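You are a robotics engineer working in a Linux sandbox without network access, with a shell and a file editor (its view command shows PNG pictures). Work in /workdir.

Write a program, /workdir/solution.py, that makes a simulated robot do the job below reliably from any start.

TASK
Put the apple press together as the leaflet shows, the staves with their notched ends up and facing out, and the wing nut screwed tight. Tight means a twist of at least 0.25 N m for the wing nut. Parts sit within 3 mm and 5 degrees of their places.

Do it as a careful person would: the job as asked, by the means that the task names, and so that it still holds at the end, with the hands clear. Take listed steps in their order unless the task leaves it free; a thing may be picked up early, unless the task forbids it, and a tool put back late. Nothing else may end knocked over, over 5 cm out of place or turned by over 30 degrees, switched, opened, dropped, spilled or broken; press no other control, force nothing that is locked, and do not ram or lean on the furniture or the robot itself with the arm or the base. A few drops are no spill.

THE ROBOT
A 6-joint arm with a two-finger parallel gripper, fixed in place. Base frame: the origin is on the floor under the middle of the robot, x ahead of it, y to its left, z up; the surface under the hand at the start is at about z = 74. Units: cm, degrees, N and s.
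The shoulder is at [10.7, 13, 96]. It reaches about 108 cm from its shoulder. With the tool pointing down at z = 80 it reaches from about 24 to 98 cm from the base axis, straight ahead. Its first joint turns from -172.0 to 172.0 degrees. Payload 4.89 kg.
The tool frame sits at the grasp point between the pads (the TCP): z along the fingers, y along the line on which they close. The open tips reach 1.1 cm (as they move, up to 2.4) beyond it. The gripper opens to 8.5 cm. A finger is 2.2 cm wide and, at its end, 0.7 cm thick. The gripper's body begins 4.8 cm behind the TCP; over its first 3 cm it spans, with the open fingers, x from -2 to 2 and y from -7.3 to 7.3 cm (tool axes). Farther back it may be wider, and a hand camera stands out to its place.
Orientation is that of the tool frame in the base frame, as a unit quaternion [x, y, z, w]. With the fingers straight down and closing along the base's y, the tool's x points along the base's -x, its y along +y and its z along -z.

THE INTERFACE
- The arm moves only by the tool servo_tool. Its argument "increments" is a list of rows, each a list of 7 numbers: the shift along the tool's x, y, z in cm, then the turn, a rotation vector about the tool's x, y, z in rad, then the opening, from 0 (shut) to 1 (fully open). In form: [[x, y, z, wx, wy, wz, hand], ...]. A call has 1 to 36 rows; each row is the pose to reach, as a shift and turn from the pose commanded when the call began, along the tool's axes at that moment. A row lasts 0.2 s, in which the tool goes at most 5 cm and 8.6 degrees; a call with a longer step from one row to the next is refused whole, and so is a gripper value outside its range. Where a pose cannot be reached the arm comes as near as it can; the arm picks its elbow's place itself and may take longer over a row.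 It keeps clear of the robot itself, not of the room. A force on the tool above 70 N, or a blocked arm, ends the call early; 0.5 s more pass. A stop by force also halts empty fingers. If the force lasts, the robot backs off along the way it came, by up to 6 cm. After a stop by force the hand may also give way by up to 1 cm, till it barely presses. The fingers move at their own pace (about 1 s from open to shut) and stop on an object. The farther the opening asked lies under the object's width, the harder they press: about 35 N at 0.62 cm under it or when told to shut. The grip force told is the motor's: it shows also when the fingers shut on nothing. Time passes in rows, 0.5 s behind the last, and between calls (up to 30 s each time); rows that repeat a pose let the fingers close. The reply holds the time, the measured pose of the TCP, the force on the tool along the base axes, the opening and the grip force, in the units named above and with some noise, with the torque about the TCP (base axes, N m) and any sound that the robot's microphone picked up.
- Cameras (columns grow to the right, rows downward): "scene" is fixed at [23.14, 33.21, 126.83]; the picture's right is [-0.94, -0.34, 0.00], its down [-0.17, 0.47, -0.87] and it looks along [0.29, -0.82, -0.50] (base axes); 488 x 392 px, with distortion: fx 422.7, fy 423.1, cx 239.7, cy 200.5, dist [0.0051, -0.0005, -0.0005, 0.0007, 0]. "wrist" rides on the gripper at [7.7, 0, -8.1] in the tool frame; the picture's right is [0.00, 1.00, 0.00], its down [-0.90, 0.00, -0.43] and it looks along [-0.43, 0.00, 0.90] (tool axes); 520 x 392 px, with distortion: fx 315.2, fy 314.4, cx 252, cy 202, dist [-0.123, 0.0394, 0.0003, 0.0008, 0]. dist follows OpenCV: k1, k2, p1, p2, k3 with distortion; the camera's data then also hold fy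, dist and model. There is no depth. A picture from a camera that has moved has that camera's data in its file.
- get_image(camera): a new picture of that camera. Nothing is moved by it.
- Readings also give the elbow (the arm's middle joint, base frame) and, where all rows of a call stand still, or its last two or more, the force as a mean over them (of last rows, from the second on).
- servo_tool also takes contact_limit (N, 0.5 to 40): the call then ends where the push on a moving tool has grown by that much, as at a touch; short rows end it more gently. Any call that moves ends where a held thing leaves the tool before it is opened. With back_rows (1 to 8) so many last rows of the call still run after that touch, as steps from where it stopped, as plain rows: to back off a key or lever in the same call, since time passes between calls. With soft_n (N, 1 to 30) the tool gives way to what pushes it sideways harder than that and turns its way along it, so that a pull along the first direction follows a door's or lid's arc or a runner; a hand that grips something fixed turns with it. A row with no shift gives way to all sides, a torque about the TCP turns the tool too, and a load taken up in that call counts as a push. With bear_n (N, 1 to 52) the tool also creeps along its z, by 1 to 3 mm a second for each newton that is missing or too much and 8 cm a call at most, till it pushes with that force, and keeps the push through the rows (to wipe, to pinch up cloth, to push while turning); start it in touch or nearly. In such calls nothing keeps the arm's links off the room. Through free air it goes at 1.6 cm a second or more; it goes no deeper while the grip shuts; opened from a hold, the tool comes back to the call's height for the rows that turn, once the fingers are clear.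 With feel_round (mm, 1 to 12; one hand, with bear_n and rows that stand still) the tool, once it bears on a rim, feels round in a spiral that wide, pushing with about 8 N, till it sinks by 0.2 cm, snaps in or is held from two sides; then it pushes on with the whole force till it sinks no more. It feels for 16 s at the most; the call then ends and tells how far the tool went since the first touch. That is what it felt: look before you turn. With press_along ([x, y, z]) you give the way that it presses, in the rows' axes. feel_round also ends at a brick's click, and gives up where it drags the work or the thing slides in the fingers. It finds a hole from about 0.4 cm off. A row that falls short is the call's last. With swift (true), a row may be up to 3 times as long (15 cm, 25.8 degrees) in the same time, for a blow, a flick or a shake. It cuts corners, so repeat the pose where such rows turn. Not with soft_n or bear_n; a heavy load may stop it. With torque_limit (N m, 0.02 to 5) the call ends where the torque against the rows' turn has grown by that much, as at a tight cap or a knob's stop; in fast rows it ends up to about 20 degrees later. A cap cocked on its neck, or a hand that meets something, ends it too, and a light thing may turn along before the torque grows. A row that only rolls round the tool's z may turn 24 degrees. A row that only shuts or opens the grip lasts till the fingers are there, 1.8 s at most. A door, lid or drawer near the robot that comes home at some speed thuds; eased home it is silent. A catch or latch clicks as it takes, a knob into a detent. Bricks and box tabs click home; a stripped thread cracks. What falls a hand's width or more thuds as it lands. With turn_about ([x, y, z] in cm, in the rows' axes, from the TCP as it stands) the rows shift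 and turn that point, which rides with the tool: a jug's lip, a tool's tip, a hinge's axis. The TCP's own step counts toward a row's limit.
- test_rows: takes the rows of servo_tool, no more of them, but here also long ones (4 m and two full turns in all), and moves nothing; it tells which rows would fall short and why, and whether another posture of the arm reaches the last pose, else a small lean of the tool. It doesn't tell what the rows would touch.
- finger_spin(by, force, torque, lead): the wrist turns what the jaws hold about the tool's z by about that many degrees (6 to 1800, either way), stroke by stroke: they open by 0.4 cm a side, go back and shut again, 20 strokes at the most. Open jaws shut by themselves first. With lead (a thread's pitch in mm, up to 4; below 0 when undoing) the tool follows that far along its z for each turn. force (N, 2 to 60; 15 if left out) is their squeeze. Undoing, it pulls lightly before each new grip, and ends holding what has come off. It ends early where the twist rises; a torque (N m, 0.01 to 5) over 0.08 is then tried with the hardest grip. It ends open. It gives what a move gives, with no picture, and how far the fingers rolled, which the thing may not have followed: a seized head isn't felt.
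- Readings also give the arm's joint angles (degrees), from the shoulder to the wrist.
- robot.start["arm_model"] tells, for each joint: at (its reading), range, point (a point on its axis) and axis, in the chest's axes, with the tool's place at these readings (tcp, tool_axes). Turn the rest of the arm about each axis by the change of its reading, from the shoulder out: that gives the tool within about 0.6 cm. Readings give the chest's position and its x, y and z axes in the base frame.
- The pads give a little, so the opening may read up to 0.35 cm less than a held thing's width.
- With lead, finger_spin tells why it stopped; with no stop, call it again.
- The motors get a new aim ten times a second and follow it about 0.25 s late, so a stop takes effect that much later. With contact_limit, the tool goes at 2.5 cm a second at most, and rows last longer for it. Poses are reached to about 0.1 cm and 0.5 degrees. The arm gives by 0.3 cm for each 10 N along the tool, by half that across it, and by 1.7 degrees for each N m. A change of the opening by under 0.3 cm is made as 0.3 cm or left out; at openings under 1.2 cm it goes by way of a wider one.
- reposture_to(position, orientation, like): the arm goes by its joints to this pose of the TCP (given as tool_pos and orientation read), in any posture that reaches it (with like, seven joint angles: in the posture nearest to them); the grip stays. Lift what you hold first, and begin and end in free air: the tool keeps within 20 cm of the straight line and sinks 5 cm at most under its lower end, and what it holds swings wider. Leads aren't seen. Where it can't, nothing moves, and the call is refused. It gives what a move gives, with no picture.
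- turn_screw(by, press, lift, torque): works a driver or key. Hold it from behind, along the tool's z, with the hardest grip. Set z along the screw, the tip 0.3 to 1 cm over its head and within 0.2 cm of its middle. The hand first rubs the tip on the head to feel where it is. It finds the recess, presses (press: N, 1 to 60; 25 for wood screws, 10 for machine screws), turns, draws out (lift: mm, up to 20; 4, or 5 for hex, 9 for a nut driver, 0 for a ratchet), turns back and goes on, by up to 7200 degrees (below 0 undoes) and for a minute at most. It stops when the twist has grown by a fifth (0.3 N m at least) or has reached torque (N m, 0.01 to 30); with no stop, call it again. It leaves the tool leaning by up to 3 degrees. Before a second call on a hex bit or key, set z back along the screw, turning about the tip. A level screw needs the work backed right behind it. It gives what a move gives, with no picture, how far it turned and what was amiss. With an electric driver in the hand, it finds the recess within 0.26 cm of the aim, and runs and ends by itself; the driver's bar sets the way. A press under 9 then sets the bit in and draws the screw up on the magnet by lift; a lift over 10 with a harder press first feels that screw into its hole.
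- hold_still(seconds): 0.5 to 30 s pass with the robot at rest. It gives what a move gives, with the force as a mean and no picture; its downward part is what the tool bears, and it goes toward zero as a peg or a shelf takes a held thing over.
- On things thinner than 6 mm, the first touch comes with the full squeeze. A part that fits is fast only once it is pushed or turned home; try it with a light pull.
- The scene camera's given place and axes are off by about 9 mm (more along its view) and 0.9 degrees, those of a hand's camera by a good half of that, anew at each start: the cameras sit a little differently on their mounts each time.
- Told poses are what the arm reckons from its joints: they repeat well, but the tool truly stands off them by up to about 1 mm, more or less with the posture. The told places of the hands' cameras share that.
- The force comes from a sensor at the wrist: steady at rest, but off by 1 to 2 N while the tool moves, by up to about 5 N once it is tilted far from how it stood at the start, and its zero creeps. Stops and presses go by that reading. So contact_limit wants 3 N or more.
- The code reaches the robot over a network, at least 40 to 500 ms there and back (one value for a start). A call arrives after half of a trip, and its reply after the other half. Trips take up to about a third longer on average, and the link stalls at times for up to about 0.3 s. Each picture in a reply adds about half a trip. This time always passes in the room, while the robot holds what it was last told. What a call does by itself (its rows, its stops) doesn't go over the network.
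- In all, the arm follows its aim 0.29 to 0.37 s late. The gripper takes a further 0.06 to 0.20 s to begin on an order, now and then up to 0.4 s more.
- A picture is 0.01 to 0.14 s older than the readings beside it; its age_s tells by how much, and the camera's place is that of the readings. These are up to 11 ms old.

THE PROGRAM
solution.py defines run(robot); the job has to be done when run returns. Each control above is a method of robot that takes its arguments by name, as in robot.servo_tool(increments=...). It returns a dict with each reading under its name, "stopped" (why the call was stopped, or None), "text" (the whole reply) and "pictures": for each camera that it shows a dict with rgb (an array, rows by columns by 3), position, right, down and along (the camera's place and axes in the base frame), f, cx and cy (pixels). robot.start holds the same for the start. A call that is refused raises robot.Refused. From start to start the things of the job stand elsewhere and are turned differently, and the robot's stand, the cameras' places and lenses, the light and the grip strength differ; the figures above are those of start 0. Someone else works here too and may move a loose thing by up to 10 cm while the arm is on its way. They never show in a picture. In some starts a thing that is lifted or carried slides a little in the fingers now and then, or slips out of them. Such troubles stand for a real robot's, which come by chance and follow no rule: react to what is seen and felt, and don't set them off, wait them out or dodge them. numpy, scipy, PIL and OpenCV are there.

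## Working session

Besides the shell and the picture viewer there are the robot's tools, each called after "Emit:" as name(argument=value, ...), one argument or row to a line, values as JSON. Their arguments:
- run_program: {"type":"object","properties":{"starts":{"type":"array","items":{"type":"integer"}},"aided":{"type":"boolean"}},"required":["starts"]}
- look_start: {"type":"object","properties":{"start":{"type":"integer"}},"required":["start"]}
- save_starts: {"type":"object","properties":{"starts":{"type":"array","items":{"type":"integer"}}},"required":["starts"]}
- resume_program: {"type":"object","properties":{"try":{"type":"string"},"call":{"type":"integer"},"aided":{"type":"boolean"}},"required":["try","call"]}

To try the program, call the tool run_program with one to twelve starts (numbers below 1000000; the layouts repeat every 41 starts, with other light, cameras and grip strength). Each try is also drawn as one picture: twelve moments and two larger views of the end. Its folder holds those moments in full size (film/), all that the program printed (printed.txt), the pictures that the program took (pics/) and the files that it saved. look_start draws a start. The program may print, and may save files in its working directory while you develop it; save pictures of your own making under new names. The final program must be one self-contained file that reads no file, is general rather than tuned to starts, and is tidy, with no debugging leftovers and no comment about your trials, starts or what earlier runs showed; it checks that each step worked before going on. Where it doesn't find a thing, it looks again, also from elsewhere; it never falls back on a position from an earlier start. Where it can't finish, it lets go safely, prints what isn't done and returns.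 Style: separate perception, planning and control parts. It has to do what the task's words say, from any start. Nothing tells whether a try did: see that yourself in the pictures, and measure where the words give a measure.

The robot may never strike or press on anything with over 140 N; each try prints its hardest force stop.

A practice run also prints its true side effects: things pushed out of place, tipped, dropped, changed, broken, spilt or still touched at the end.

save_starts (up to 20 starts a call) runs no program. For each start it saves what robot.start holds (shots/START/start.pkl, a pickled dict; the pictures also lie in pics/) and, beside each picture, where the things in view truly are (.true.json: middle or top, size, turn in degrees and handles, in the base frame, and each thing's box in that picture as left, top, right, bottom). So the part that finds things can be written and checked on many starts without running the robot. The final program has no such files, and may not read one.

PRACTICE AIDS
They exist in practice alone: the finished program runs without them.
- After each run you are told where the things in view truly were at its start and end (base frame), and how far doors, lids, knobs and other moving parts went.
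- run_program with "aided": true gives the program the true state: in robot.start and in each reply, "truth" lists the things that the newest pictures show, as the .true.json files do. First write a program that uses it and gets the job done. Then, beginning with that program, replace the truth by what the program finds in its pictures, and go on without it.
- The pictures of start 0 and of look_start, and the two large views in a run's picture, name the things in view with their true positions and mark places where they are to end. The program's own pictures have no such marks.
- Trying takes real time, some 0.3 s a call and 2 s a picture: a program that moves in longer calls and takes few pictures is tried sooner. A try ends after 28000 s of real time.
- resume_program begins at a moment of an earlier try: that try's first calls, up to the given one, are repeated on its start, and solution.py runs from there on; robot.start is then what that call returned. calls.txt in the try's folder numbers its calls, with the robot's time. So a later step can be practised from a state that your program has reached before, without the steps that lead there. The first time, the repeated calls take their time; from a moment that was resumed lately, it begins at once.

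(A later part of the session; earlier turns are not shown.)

View /tmp/zoom15.png

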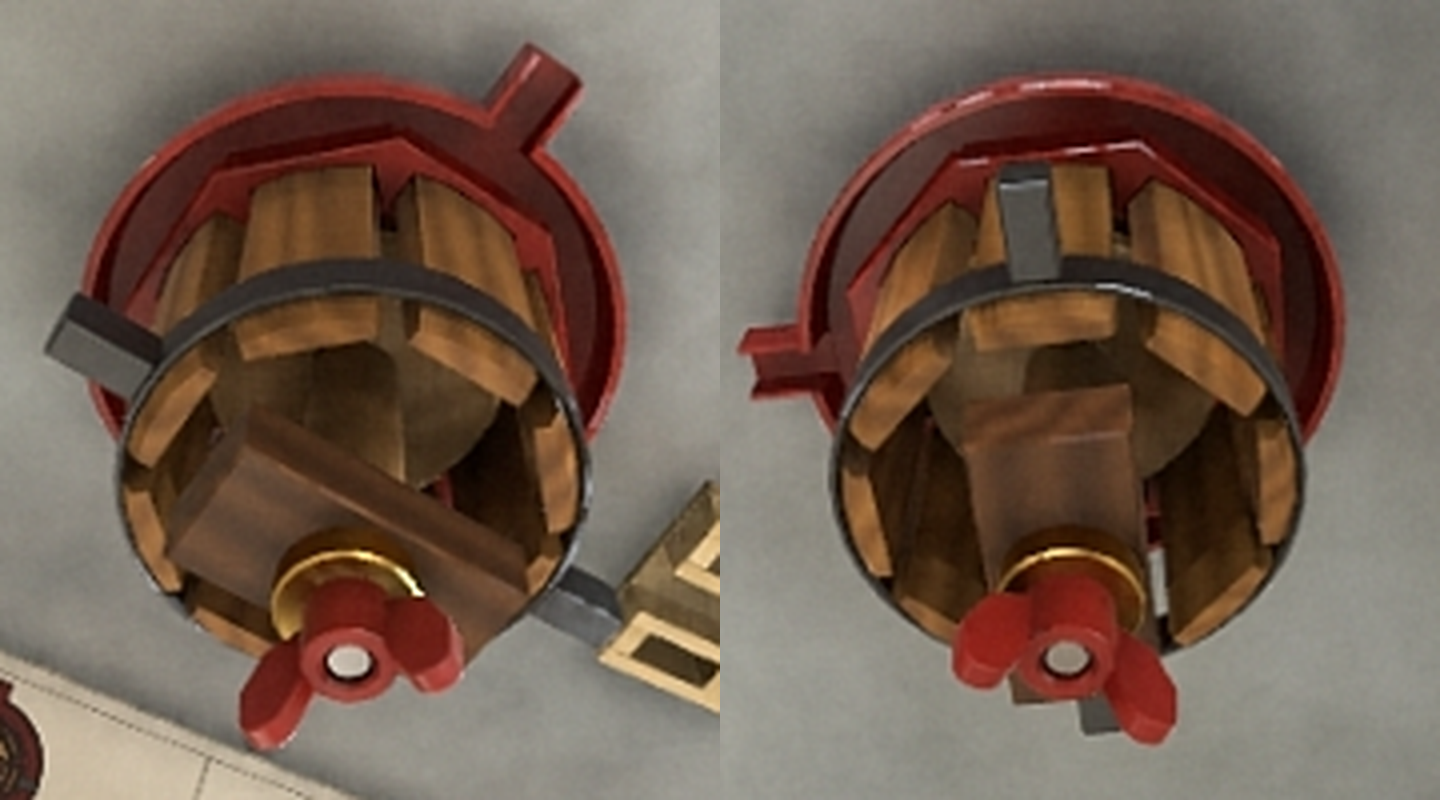

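Emit:
run_program(
  starts=[500016,500017,500018,500019,500020,500021,500022,500023],
)

```text
start 500016: the program ran to its end; ended at 888 s after 467 calls; force stops 0; side effects: none; picture: runs/090_start500016/film.png
truly, at the start (base frame, cm): press base middle [78.0, 5.8, 84.0], turned 10.0 degrees; oak stave middle [95.3, 20.2, 79.5], turned 22.0 degrees; oak stave middle [94.5, 14.3, 79.5], turned 92.0 degrees; oak stave middle [60.7, 2.1, 79.5], turned 102.0 degrees; oak stave middle [74.5, 21.7, 79.5], turned 77.0 degrees; oak stave middle [99.7, 44.7, 79.5], turned 83.0 degrees; oak stave middle [76.8, 36.1, 79.5], turned 97.0 degrees; oak stave middle [89.3, 48.5, 79.5], turned 81.0 degrees; oak stave middle [67.1, 34.5, 79.5], turned 71.0 degrees; steel strainer middle [88.2, -13.6, 75.2], turned -93.0 degrees; iron hoop middle [68.8, -21.9, 74.9], turned 168.0 degrees; beech follower middle [91.9, -25.6, 78.6], turned -99.0 degrees; pressing block middle [62.2, 17.7, 75.2], turned 99.0 degrees; brass collar middle [66.2, 26.2, 74.6], turned 106.0 degrees; wing nut middle [68.7, 43.3, 75.2], turned -125.0 degrees
truly, at the end (base frame, cm): press base middle [78.0, 5.8, 84.0], turned 10.0 degrees; oak stave middle [71.8, 5.8, 82.5], turned -80.0 degrees; oak stave middle [82.8, 3.4, 82.5], turned 55.0 degrees; oak stave middle [78.9, 0.9, 82.5], turned 10.0 degrees; oak stave middle [72.8, 10.3, 82.5], turned -124.0 degrees; oak stave middle [76.7, 12.9, 82.5], turned -170.0 degrees; oak stave middle [83.8, 8.0, 82.5], turned 100.0 degrees; oak stave middle [74.3, 1.9, 82.5], turned -35.0 degrees; oak stave middle [81.2, 11.9, 82.5], turned 145.0 degrees; iron hoop middle [77.7, 6.9, 86.5], turned 10.0 degrees; beech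 follower middle [77.8, 6.9, 84.0], turned 2.0 degrees; pressing block middle [77.8, 6.9, 89.8], turned 10.0 degrees; brass collar middle [77.8, 6.9, 91.6], turned -12.0 degrees; wing nut middle [77.8, 6.9, 93.9], turned -134.0 degrees
Setback: the strainer is not where it was
The press is put together; its wing nut is tight at 0.49 N m.

start 500017: the program ran to its end; ended at 828 s after 444 calls; force stops 0; side effects: none; picture: runs/090_start500017/film.png
truly, at the start (base frame, cm): press base middle [62.2, 39.0, 84.0], turned -43.0 degrees; oak stave middle [26.4, 50.5, 79.5], turned 110.0 degrees; oak stave middle [72.8, 52.1, 79.5], turned -170.0 degrees; oak stave middle [56.8, 71.0, 79.5], turned 106.0 degrees; oak stave middle [60.9, 64.2, 79.5], turned -139.0 degrees; oak stave middle [25.9, 61.0, 79.5], turned 84.0 degrees; oak stave middle [67.3, 60.1, 79.5], turned 152.0 degrees; oak stave middle [52.2, 74.8, 79.5], turned -149.0 degrees; oak stave middle [28.1, 55.7, 79.5], turned 131.0 degrees; steel strainer middle [86.2, 34.7, 75.2], turned 26.0 degrees; iron hoop middle [83.1, 5.4, 74.9], turned -34.0 degrees; beech follower middle [67.8, 19.1, 78.6], turned -46.0 degrees; pressing block middle [37.0, 54.1, 75.2], turned 69.0 degrees; brass collar middle [38.8, 79.0, 74.6], turned 52.0 degrees; wing nut middle [44.8, 46.4, 75.2], turned 172.0 degrees; stave holder middle [45.3, 62.2, 75.3], turned -45.0 degrees
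truly, at the end (base frame, cm): press base middle [62.2, 39.0, 84.0], turned -43.0 degrees; oak stave middle [67.4, 35.8, 82.5], turned 47.0 degrees; oak stave middle [62.7, 45.9, 82.5], turned -178.0 degrees; oak stave middle [67.1, 44.3, 82.5], turned 137.0 degrees; oak stave middle [58.8, 35.4, 82.5], turned -43.0 degrees; oak stave middle [63.2, 33.8, 82.5], turned 2.0 degrees; oak stave middle [58.5, 44.0, 82.5], turned -132.0 degrees; oak stave middle [56.9, 39.6, 82.5], turned -88.0 degrees; oak stave middle [69.0, 40.1, 82.5], turned 92.0 degrees; steel strainer middle [63.0, 39.8, 78.2], turned 2.0 degrees; iron hoop middle [62.9, 39.9, 86.5], turned 137.0 degrees; beech follower middle [62.9, 39.8, 84.0], turned 51.0 degrees; pressing block middle [62.9, 39.8, 89.8], turned -42.0 degrees; brass collar middle [63.0, 39.9, 91.6], turned -117.0 degrees; wing nut middle [63.0, 39.9, 93.9], turned -107.0 degrees
Setback: the strainer is not where it was
The press is put together; its wing nut is tight at 0.47 N m.

start 500018: the program ran to its end; ended at 993 s after 494 calls; force stops 0; side effects: none; picture: runs/090_start500018/film.png
truly, at the start (base frame, cm): press base middle [52.4, -38.2, 84.0], turned -76.0 degrees; oak stave middle [39.8, 10.4, 79.5], turned 179.0 degrees; oak stave middle [64.2, -20.5, 79.5], turned -39.0 degrees; oak stave middle [66.4, -11.0, 79.5], turned 78.0 degrees; oak stave middle [34.1, -25.8, 79.5], turned 65.0 degrees; oak stave middle [62.1, 9.3, 79.5], turned 54.0 degrees; oak stave middle [54.0, -20.5, 79.5], turned 9.0 degrees; oak stave middle [68.4, -0.9, 79.5], turned -95.0 degrees; oak stave middle [37.0, -19.5, 79.5], turned -126.0 degrees; steel strainer middle [63.8, -57.4, 75.2],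 turned -168.0 degrees; iron hoop middle [39.0, -68.4, 74.9], turned 142.0 degrees; beech follower middle [61.5, -73.7, 78.6], turned 27.0 degrees; pressing block middle [34.8, -34.6, 75.2], turned 103.0 degrees; brass collar middle [39.2, -7.0, 74.6], turned 173.0 degrees; wing nut middle [44.1, 0.2, 75.2], turned -115.0 degrees; stave holder middle [56.0, -8.0, 75.3], turned -90.0 degrees
truly, at the end (base frame, cm): press base middle [52.4, -38.2, 84.0], turned -76.0 degrees; oak stave middle [56.7, -32.7, 82.5], turned 149.0 degrees; oak stave middle [55.0, -43.8, 82.5], turned 14.0 degrees; oak stave middle [52.1, -32.0, 82.5], turned -166.0 degrees; oak stave middle [47.7, -39.4, 82.5], turned -76.0 degrees; oak stave middle [58.8, -41.0, 82.5], turned 59.0 degrees; oak stave middle [48.4, -34.8, 82.5], turned -121.0 degrees; oak stave middle [50.4, -43.1, 82.5], turned -31.0 degrees; oak stave middle [59.5, -36.4, 82.5], turned 104.0 degrees; iron hoop middle [53.6, -37.9, 86.5], turned -76.0 degrees; beech follower middle [53.6, -37.9, 84.0], turned 74.0 degrees; pressing block middle [53.5, -37.9, 89.8], turned 104.0 degrees; brass collar middle [53.6, -37.9, 91.6], turned 179.0 degrees; wing nut middle [53.6, -37.9, 93.9], turned -1.0 degrees
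The press is put together; its wing nut is tight at 0.49 N m.

start 500019: the program ran to its end; ended at 1333 s after 611 calls; force stops 0; side effects: none; picture: runs/090_start500019/film.png
truly, at the start (base frame, cm): press base middle [46.5, 46.2, 84.0], turned -2.0 degrees; oak stave middle [6.8, 65.8, 79.5], turned -121.0 degrees; oak stave middle [14.9, 27.3, 79.5], turned 147.0 degrees; oak stave middle [36.3, 61.8, 79.5], turned -16.0 degrees; oak stave middle [29.0, 61.3, 79.5], turned -19.0 degrees; oak stave middle [28.4, 31.4, 79.5], turned -99.0 degrees; oak stave middle [17.9, 40.6, 79.5], turned 179.0 degrees; oak stave middle [13.0, 62.0, 79.5], turned -151.0 degrees; oak stave middle [16.1, 35.2, 79.5], turned -80.0 degrees; steel strainer middle [67.0, 59.3, 75.2], turned -99.0 degrees; iron hoop middle [75.6, 34.4, 74.9], turned -168.0 degrees; beech follower middle [87.8, 57.0, 78.6], turned -10.0 degrees; pressing block middle [39.4, 28.1, 75.2], turned -50.0 degrees; brass collar middle [27.5, 38.2, 74.6], turned -111.0 degrees; wing nut middle [3.8, 29.1, 75.2], turned -59.0 degrees; stave holder middle [18.0, 51.0, 75.3], turned 0.0 degrees
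truly, at the end (base frame, cm): press base middle [46.5, 46.2, 84.0], turned -2.0 degrees; oak stave middle [42.1, 43.2, 82.5], turned -47.0 degrees; oak stave middle [42.4, 51.8, 82.5], turned -137.0 degrees; oak stave middle [46.7, 53.4, 82.5], turned 178.0 degrees; oak stave middle [40.5, 47.5, 82.5], turned -92.0 degrees; oak stave middle [51.0, 51.5, 82.5], turned 133.0 degrees; oak stave middle [46.3, 41.2, 82.5], turned -2.0 degrees; oak stave middle [50.7, 42.9, 82.5], turned 43.0 degrees; oak stave middle [52.6, 47.1, 82.5], turned 88.0 degrees; steel strainer middle [46.4, 47.3, 78.2], turned 178.0 degrees; iron hoop middle [46.4, 47.3, 86.5], turned 178.0 degrees; beech follower middle [46.5, 47.4, 84.0], turned 122.0 degrees; pressing block middle [46.6, 47.3, 89.8], turned -2.0 degrees; brass collar middle [46.5, 47.3, 91.6], turned -74.0 degrees; wing nut middle [46.5, 47.3, 93.9], turned 82.0 degrees
Setback: the wing nut slipped out of the fingers
Setback: the wing nut slipped out of the fingers
Setback: the wing nut slipped out of the fingers
The press is put together; its wing nut is tight at 0.47 N m.

start 500020: the program ran to its end; ended at 904 s after 466 calls; force stops 0; side effects: none; picture: runs/090_start500020/film.png
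truly, at the start (base frame, cm): press base middle [32.6, 59.9, 84.0], turned 78.0 degrees; oak stave middle [14.1, 41.9, 79.5], turned 28.0 degrees; oak stave middle [25.7, 44.9, 79.5], turned -177.0 degrees; oak stave middle [32.1, 41.2, 79.5], turned 149.0 degrees; oak stave middle [18.8, 43.4, 79.5], turned 94.0 degrees; oak stave middle [9.8, 49.4, 79.5], turned -93.0 degrees; oak stave middle [5.7, 44.3, 79.5], turned 101.0 degrees; oak stave middle [-2.2, 37.8, 79.5], turned 171.0 degrees; oak stave middle [5.3, 51.6, 79.5], turned 83.0 degrees; steel strainer middle [57.6, 68.3, 75.2], turned 47.0 degrees; iron hoop middle [58.2, 45.2, 74.9], turned 156.0 degrees; beech follower middle [72.9, 74.7, 78.6], turned 150.0 degrees; pressing block middle [7.8, 72.6, 75.2], turned 156.0 degrees; brass collar middle [-11.4, 40.5, 74.6], turned -110.0 degrees; wing nut middle [-10.0, 48.2, 75.2], turned -27.0 degrees; stave holder middle [8.0, 61.0, 75.3], turned 0.0 degrees
truly, at the end (base frame, cm): press base middle [32.6, 59.9, 84.0], turned 78.0 degrees; oak stave middle [25.6, 61.3, 82.5], turned -101.0 degrees; oak stave middle [37.5, 58.9, 82.5], turned 78.0 degrees; oak stave middle [26.4, 56.8, 82.5], turned -56.0 degrees; oak stave middle [32.7, 66.1, 82.5], turned 168.0 degrees; oak stave middle [30.3, 54.2, 82.5], turned -11.0 degrees; oak stave middle [36.6, 63.5, 82.5], turned 124.0 degrees; oak stave middle [28.2, 65.2, 82.5], turned -146.0 degrees; oak stave middle [34.9, 55.0, 82.5], turned 33.0 degrees; iron hoop middle [31.6, 60.1, 86.5], turned 78.0 degrees; beech follower middle [31.5, 60.0, 84.0], turned 98.0 degrees; pressing block middle [31.5, 60.1, 89.8], turned 79.0 degrees; brass collar middle [31.5, 60.0, 91.6], turned -159.0 degrees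; wing nut middle [31.5, 60.1, 93.9], turned -109.0 degrees
Setback: the stave is not where it was
Setback: found no way to the stave
The press is put together; its wing nut is tight at 0.54 N m.

start 500021: the program ran to its end; ended at 950 s after 478 calls; force stops 0; side effects: none; picture: runs/090_start500021/film.png
truly, at the start (base frame, cm): press base middle [65.3, -40.0, 84.0], turned -90.0 degrees; oak stave middle [61.8, -7.4, 79.5], turned 66.0 degrees; oak stave middle [53.5, -20.9, 79.5], turned -143.0 degrees; oak stave middle [56.7, -0.8, 79.5], turned 55.0 degrees; oak stave middle [49.8, -43.0, 79.5], turned -112.0 degrees; oak stave middle [46.3, -20.1, 79.5], turned 40.0 degrees; oak stave middle [78.2, 3.2, 79.5], turned 0.0 degrees; oak stave middle [81.7, -32.8, 79.5], turned -169.0 degrees; oak stave middle [83.2, -7.5, 79.5], turned -15.0 degrees; steel strainer middle [70.7, -57.9, 75.2], turned -175.0 degrees; iron hoop middle [52.5, -68.6, 74.9], turned 133.0 degrees; beech follower middle [90.0, -67.0, 78.6], turned 61.0 degrees; pressing block middle [60.0, -19.2, 75.2], turned -102.0 degrees; brass collar middle [47.3, -28.4, 74.6], turned 51.0 degrees; wing nut middle [50.0, -3.1, 75.2], turned -64.0 degrees; stave holder middle [71.0, -13.0, 75.3], turned -90.0 degrees
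truly, at the end (base frame, cm): press base middle [65.3, -40.0, 84.0], turned -90.0 degrees; oak stave middle [70.8, -35.7, 82.5], turned 135.0 degrees; oak stave middle [66.5, -34.0, 82.5], turned -180.0 degrees; oak stave middle [70.8, -44.3, 82.5], turned 45.0 degrees; oak stave middle [62.2, -44.3, 82.5], turned -45.0 degrees; oak stave middle [66.5, -46.1, 82.5], turned 0.0 degrees; oak stave middle [72.6, -40.0, 82.5], turned 90.0 degrees; oak stave middle [60.4, -40.0, 82.5], turned -90.0 degrees; oak stave middle [62.2, -35.7, 82.5], turned -135.0 degrees; iron hoop middle [66.5, -40.1, 86.5], turned -90.0 degrees; beech follower middle [66.5, -40.1, 84.0], turned 45.0 degrees; pressing block middle [66.5, -40.1, 89.8], turned 90.0 degrees; brass collar middle [66.6, -40.0, 91.6], turned -38.0 degrees; wing nut middle [66.5, -40.0, 93.9], turned 114.0 degrees
The press is put together; its wing nut is tight at 0.43 N m.

start 500022: the program ran to its end; ended at 767 s after 426 calls; force stops 0; side effects: none; picture: runs/090_start500022/film.png
truly, at the start (base frame, cm): press base middle [63.2, -13.8, 84.0], turned -87.0 degrees; oak stave middle [87.5, 5.4, 79.5], turned -36.0 degrees; oak stave middle [62.3, 14.4, 79.5], turned -2.0 degrees; oak stave middle [85.6, 22.2, 79.5], turned -2.0 degrees; oak stave middle [90.1, 29.4, 79.5], turned 169.0 degrees; oak stave middle [69.9, 26.5, 79.5], turned 3.0 degrees; oak stave middle [93.3, 10.9, 79.5], turned 21.0 degrees; oak stave middle [64.3, 21.2, 79.5], turned 98.0 degrees; oak stave middle [79.5, -6.7, 79.5], turned -63.0 degrees; steel strainer middle [84.4, -29.6, 75.2], turned -92.0 degrees; iron hoop middle [58.7, -50.2, 74.9], turned -114.0 degrees; beech follower middle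 [85.3, -47.9, 78.6], turned -21.0 degrees; pressing block middle [56.3, 7.5, 75.2], turned -154.0 degrees; brass collar middle [59.4, 28.1, 74.6], turned -179.0 degrees; wing nut middle [67.0, 3.0, 75.2], turned 85.0 degrees; stave holder middle [76.0, 12.0, 75.3], turned -90.0 degrees
truly, at the end (base frame, cm): press base middle [63.2, -13.8, 84.0], turned -87.0 degrees; oak stave middle [64.7, -19.8, 82.5], turned 3.0 degrees; oak stave middle [60.3, -18.2, 82.5], turned -42.0 degrees; oak stave middle [70.4, -13.3, 82.5], turned 93.0 degrees; oak stave middle [58.3, -14.1, 82.5], turned -87.0 degrees; oak stave middle [59.8, -9.7, 82.5], turned -132.0 degrees; oak stave middle [68.4, -9.2, 82.5], turned 138.0 degrees; oak stave middle [64.0, -7.6, 82.5], turned -176.0 degrees; oak stave middle [68.9, -17.7, 82.5], turned 48.0 degrees; iron hoop middle [64.3, -13.7, 86.5], turned 49.0 degrees; beech follower middle [64.2, -13.7, 84.0], turned -84.0 degrees; pressing block middle [64.3, -13.7, 89.8], turned -132.0 degrees; brass collar middle [64.3, -13.7, 91.6], turned -138.0 degrees; wing nut middle [64.3, -13.7, 93.9], turned -156.0 degrees
The press is put together; its wing nut is tight at 0.45 N m.

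start 500023: the program ran to its end; ended at 919 s after 461 calls; force stops 0; side effects: none; picture: runs/090_start500023/film.png
truly, at the start (base frame, cm): press base middle [23.8, -55.5, 84.0], turned -77.0 degrees; oak stave middle [40.9, -62.9, 79.5], turned -107.0 degrees; oak stave middle [25.2, -73.9, 79.5], turned -113.0 degrees; oak stave middle [44.5, -85.4, 79.5], turned 162.0 degrees; oak stave middle [75.3, -60.6, 79.5], turned 82.0 degrees; oak stave middle [34.6, -71.8, 79.5], turned 166.0 degrees; oak stave middle [40.4, -68.1, 79.5], turned -34.0 degrees; oak stave middle [53.9, -83.1, 79.5], turned -113.0 degrees; oak stave middle [39.9, -81.1, 79.5], turned 150.0 degrees; steel strainer middle [14.2, -76.2, 75.2], turned -47.0 degrees; iron hoop middle [-3.5, -51.8, 74.9], turned -24.0 degrees; beech follower middle [-8.7, -74.4, 78.6], turned 99.0 degrees; pressing block middle [59.4, -53.2, 75.2], turned -101.0 degrees; brass collar middle [44.0, -48.4, 74.6], turned -61.0 degrees; wing nut middle [68.0, -54.3, 75.2], turned -13.0 degrees
truly, at the end (base frame, cm): press base middle [23.8, -55.5, 84.0], turned -77.0 degrees; oak stave middle [28.0, -50.0, 82.5], turned 148.0 degrees; oak stave middle [19.0, -56.6, 82.5], turned -76.0 degrees; oak stave middle [19.7, -52.0, 82.5], turned -121.0 degrees; oak stave middle [21.7, -60.4, 82.5], turned -31.0 degrees; oak stave middle [30.1, -58.4, 82.5], turned 59.0 degrees; oak stave middle [26.3, -61.1, 82.5], turned 13.0 degrees; oak stave middle [23.4, -49.3, 82.5], turned -167.0 degrees; oak stave middle [30.8, -53.8, 82.5], turned 104.0 degrees; iron hoop middle [24.9, -55.1, 86.5], turned -77.0 degrees; beech follower middle [24.9, -55.1, 84.0], turned -156.0 degrees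; pressing block middle [24.9, -55.1, 89.8], turned 104.0 degrees; brass collar middle [24.9, -55.2, 91.6], turned 98.0 degrees; wing nut middle [24.9, -55.2, 93.9], turned 148.0 degrees
Setback: the stave stands otherwise than was thought
Setback: the stave stands otherwise than was thought
The press is put together; its wing nut is tight at 0.53 N m.
```

View /workdir/runs/090_start500022/film.png

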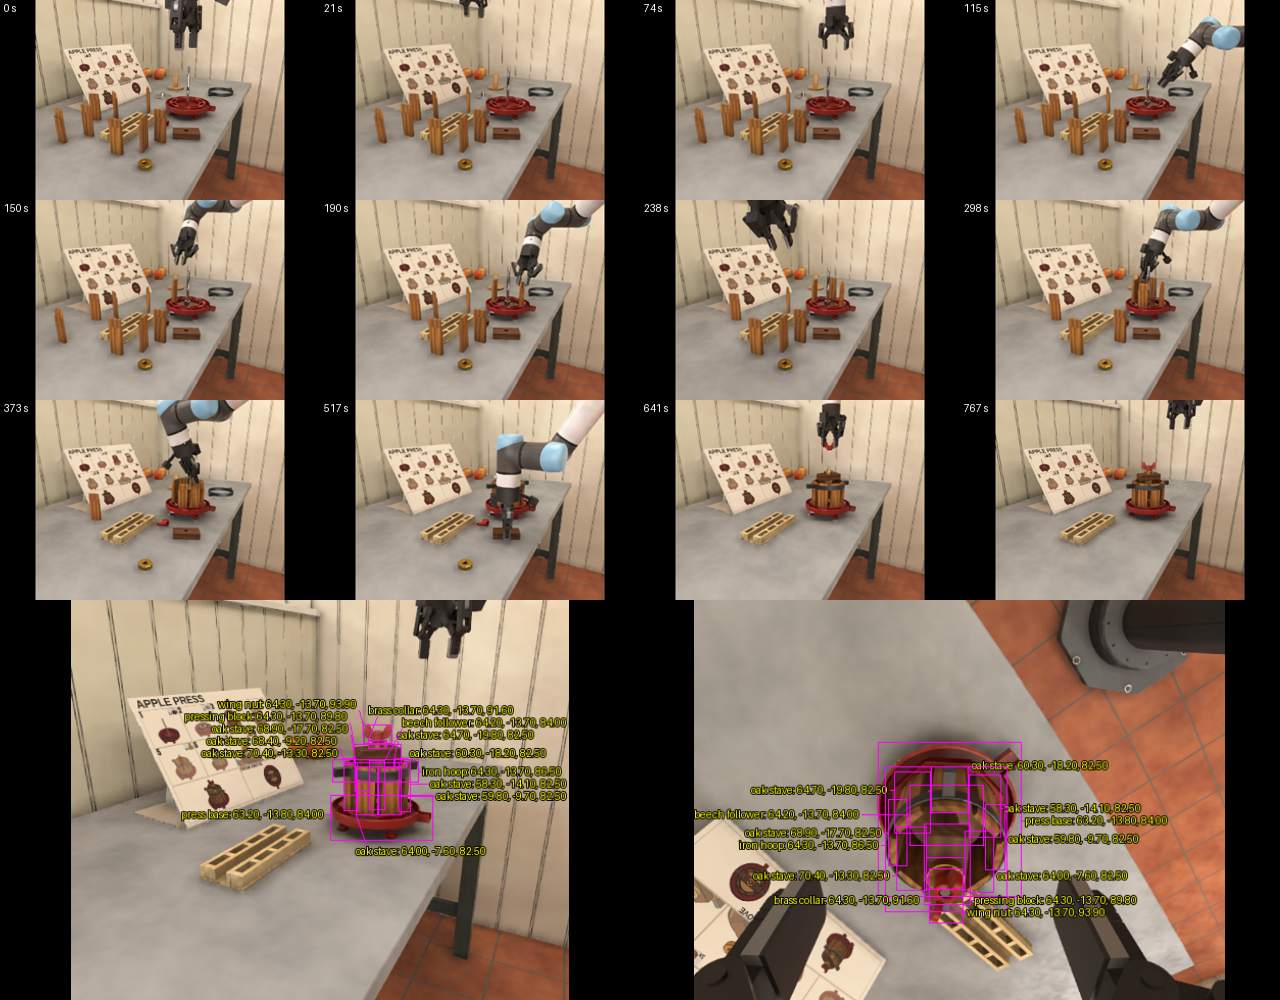

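```bash
cd /workdir; ls dev dev/src; wc -l dev/src/*; ls runs/090_start500022/pics | head -40; head -30 runs/090_start500022/calls.txt | cut -c1-160; grep -n -i "spout" dev/src/* | head -40
```

```text
dev:
0000_held.jpg
0132_held.jpg
0147_held.jpg
0183_held.jpg
build.py
data.py
final_1.py
final_2.py
final_3.py
final_4.py
final_5.py
final_6.py
geo.py
go.sh
judge.py
lib0.py
off.py
p50.py
rep.py
rep2.py
sheet.py
show.py
src
src_v1
src_v10
src_v11
src_v12
src_v2
src_v3
src_v4
src_v5
src_v6
src_v7
src_v8
src_v9
strip.py
survey_run.py
t10.py
t11.py
t12.py
t13.py
t14.py
t15.py
t16.py
t17.py
t18.py
t19.py
t2.py
t20.py
t21.py
t22.py
t23.py
t24.py
t25.py
t26.py
t27.py
t28.py
t29.py
t3.py
t30.py
t31.py
t32.py
t33.py
t34.py
t35.py
t36.py
t37.py
t4.py
t40.py
t41.py
t42.py
t43.py
t44.py
t45.py
t46.py
t47.py
t48.py
t49.py
t5.py
t50.py
t51.py
t52.py
t53.py
t54.py
t55.py
t56.py
t57.py
t58.py
t59.py
t6.py
t60.py
t61.py
t62.py
t63.py
t64.py
t65.py
t7.py
t70.py
t71.py
t72.py
t73.py
t74.py
t75.py
t76.py
t77.py
t78.py
t79.py
t8.py
t80.py
t81.py
t82.py
t83.py
t84.py
t85.py
t86.py
t87.py
t88.py
t89.py
t9.py
t90.py
t91.py
t_base.py
t_dims.py
tab.py
vis.py
x1.py
x2.py
x3.py
x_common.py
x_end.py
x_probe.py

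dev/src:
a_geometry.py
b_shapes.py
c_pictures.py
d_find.py
e_plan.py
f_arm.py
g_job.py
   243 dev/src/a_geometry.py
   189 dev/src/b_shapes.py
   286 dev/src/c_pictures.py
   382 dev/src/d_find.py
   662 dev/src/e_plan.py
   124 dev/src/f_arm.py
   626 dev/src/g_job.py
  2512 total
000_scene.json
000_scene.png
000_wrist.json
000_wrist.png
004_wrist.json
004_wrist.png
008_wrist.json
008_wrist.png
012_wrist.json
012_wrist.png
015_wrist.json
015_wrist.png
019_wrist.json
019_wrist.png
022_wrist.json
022_wrist.png
026_wrist.json
026_wrist.png
029_wrist.json
029_wrist.png
033_wrist.json
033_wrist.png
037_wrist.json
037_wrist.png
040_wrist.json
040_wrist.png
044_wrist.json
044_wrist.png
048_wrist.json
048_wrist.png
051_wrist.json
051_wrist.png
058_wrist.json
058_wrist.png
071_wrist.json
071_wrist.png
076_wrist.json
076_wrist.png
079_wrist.json
079_wrist.png
1 1.3 s servo_tool
2 1.4 s test_rows
3 4.9 s servo_tool
4 4.9 s get_image
5 5.1 s test_rows
6 7.6 s servo_tool
7 7.7 s get_image
8 7.8 s test_rows
9 10.3 s servo_tool
10 10.3 s get_image
11 10.5 s test_rows
12 13.2 s servo_tool
13 13.3 s get_image
14 13.4 s test_rows
15 15.9 s servo_tool
16 16.0 s get_image
17 16.1 s test_rows
18 18.6 s servo_tool
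19 18.7 s get_image
20 18.8 s test_rows
21 21.4 s servo_tool
22 21.5 s get_image
23 21.6 s test_rows
24 24.1 s servo_tool
25 24.2 s get_image
26 24.3 s test_rows
27 26.6 s servo_tool
28 26.7 s get_image
29 31.1 s test_rows
30 34.6 s servo_tool
dev/src/b_shapes.py:7:SPOUT_END, SPOUT_HALF, SPOUT_BOTTOM, SPOUT_TOP = 11.73, 1.08, 2.6, 4.1
dev/src/b_shapes.py:43:    """The spout points along +x, in line with the first pocket."""
dev/src/b_shapes.py:45:    spout = box((PAN_RADIUS - 0.2, SPOUT_END), (-SPOUT_HALF, SPOUT_HALF), (SPOUT_BOTTOM, SPOUT_TOP))
dev/src/b_shapes.py:51:    bulk = [Drum(RIM_RADIUS, PAN_BOTTOM, RING_TOP, RING_INNER), Drum(POCKET_INNER, 0, FLOOR), spout, spindle]
dev/src/b_shapes.py:59:    shape = Shape("base", "red", [pan, spout, spindle], patches, outlined=[pan, spout], bulk=bulk)
```

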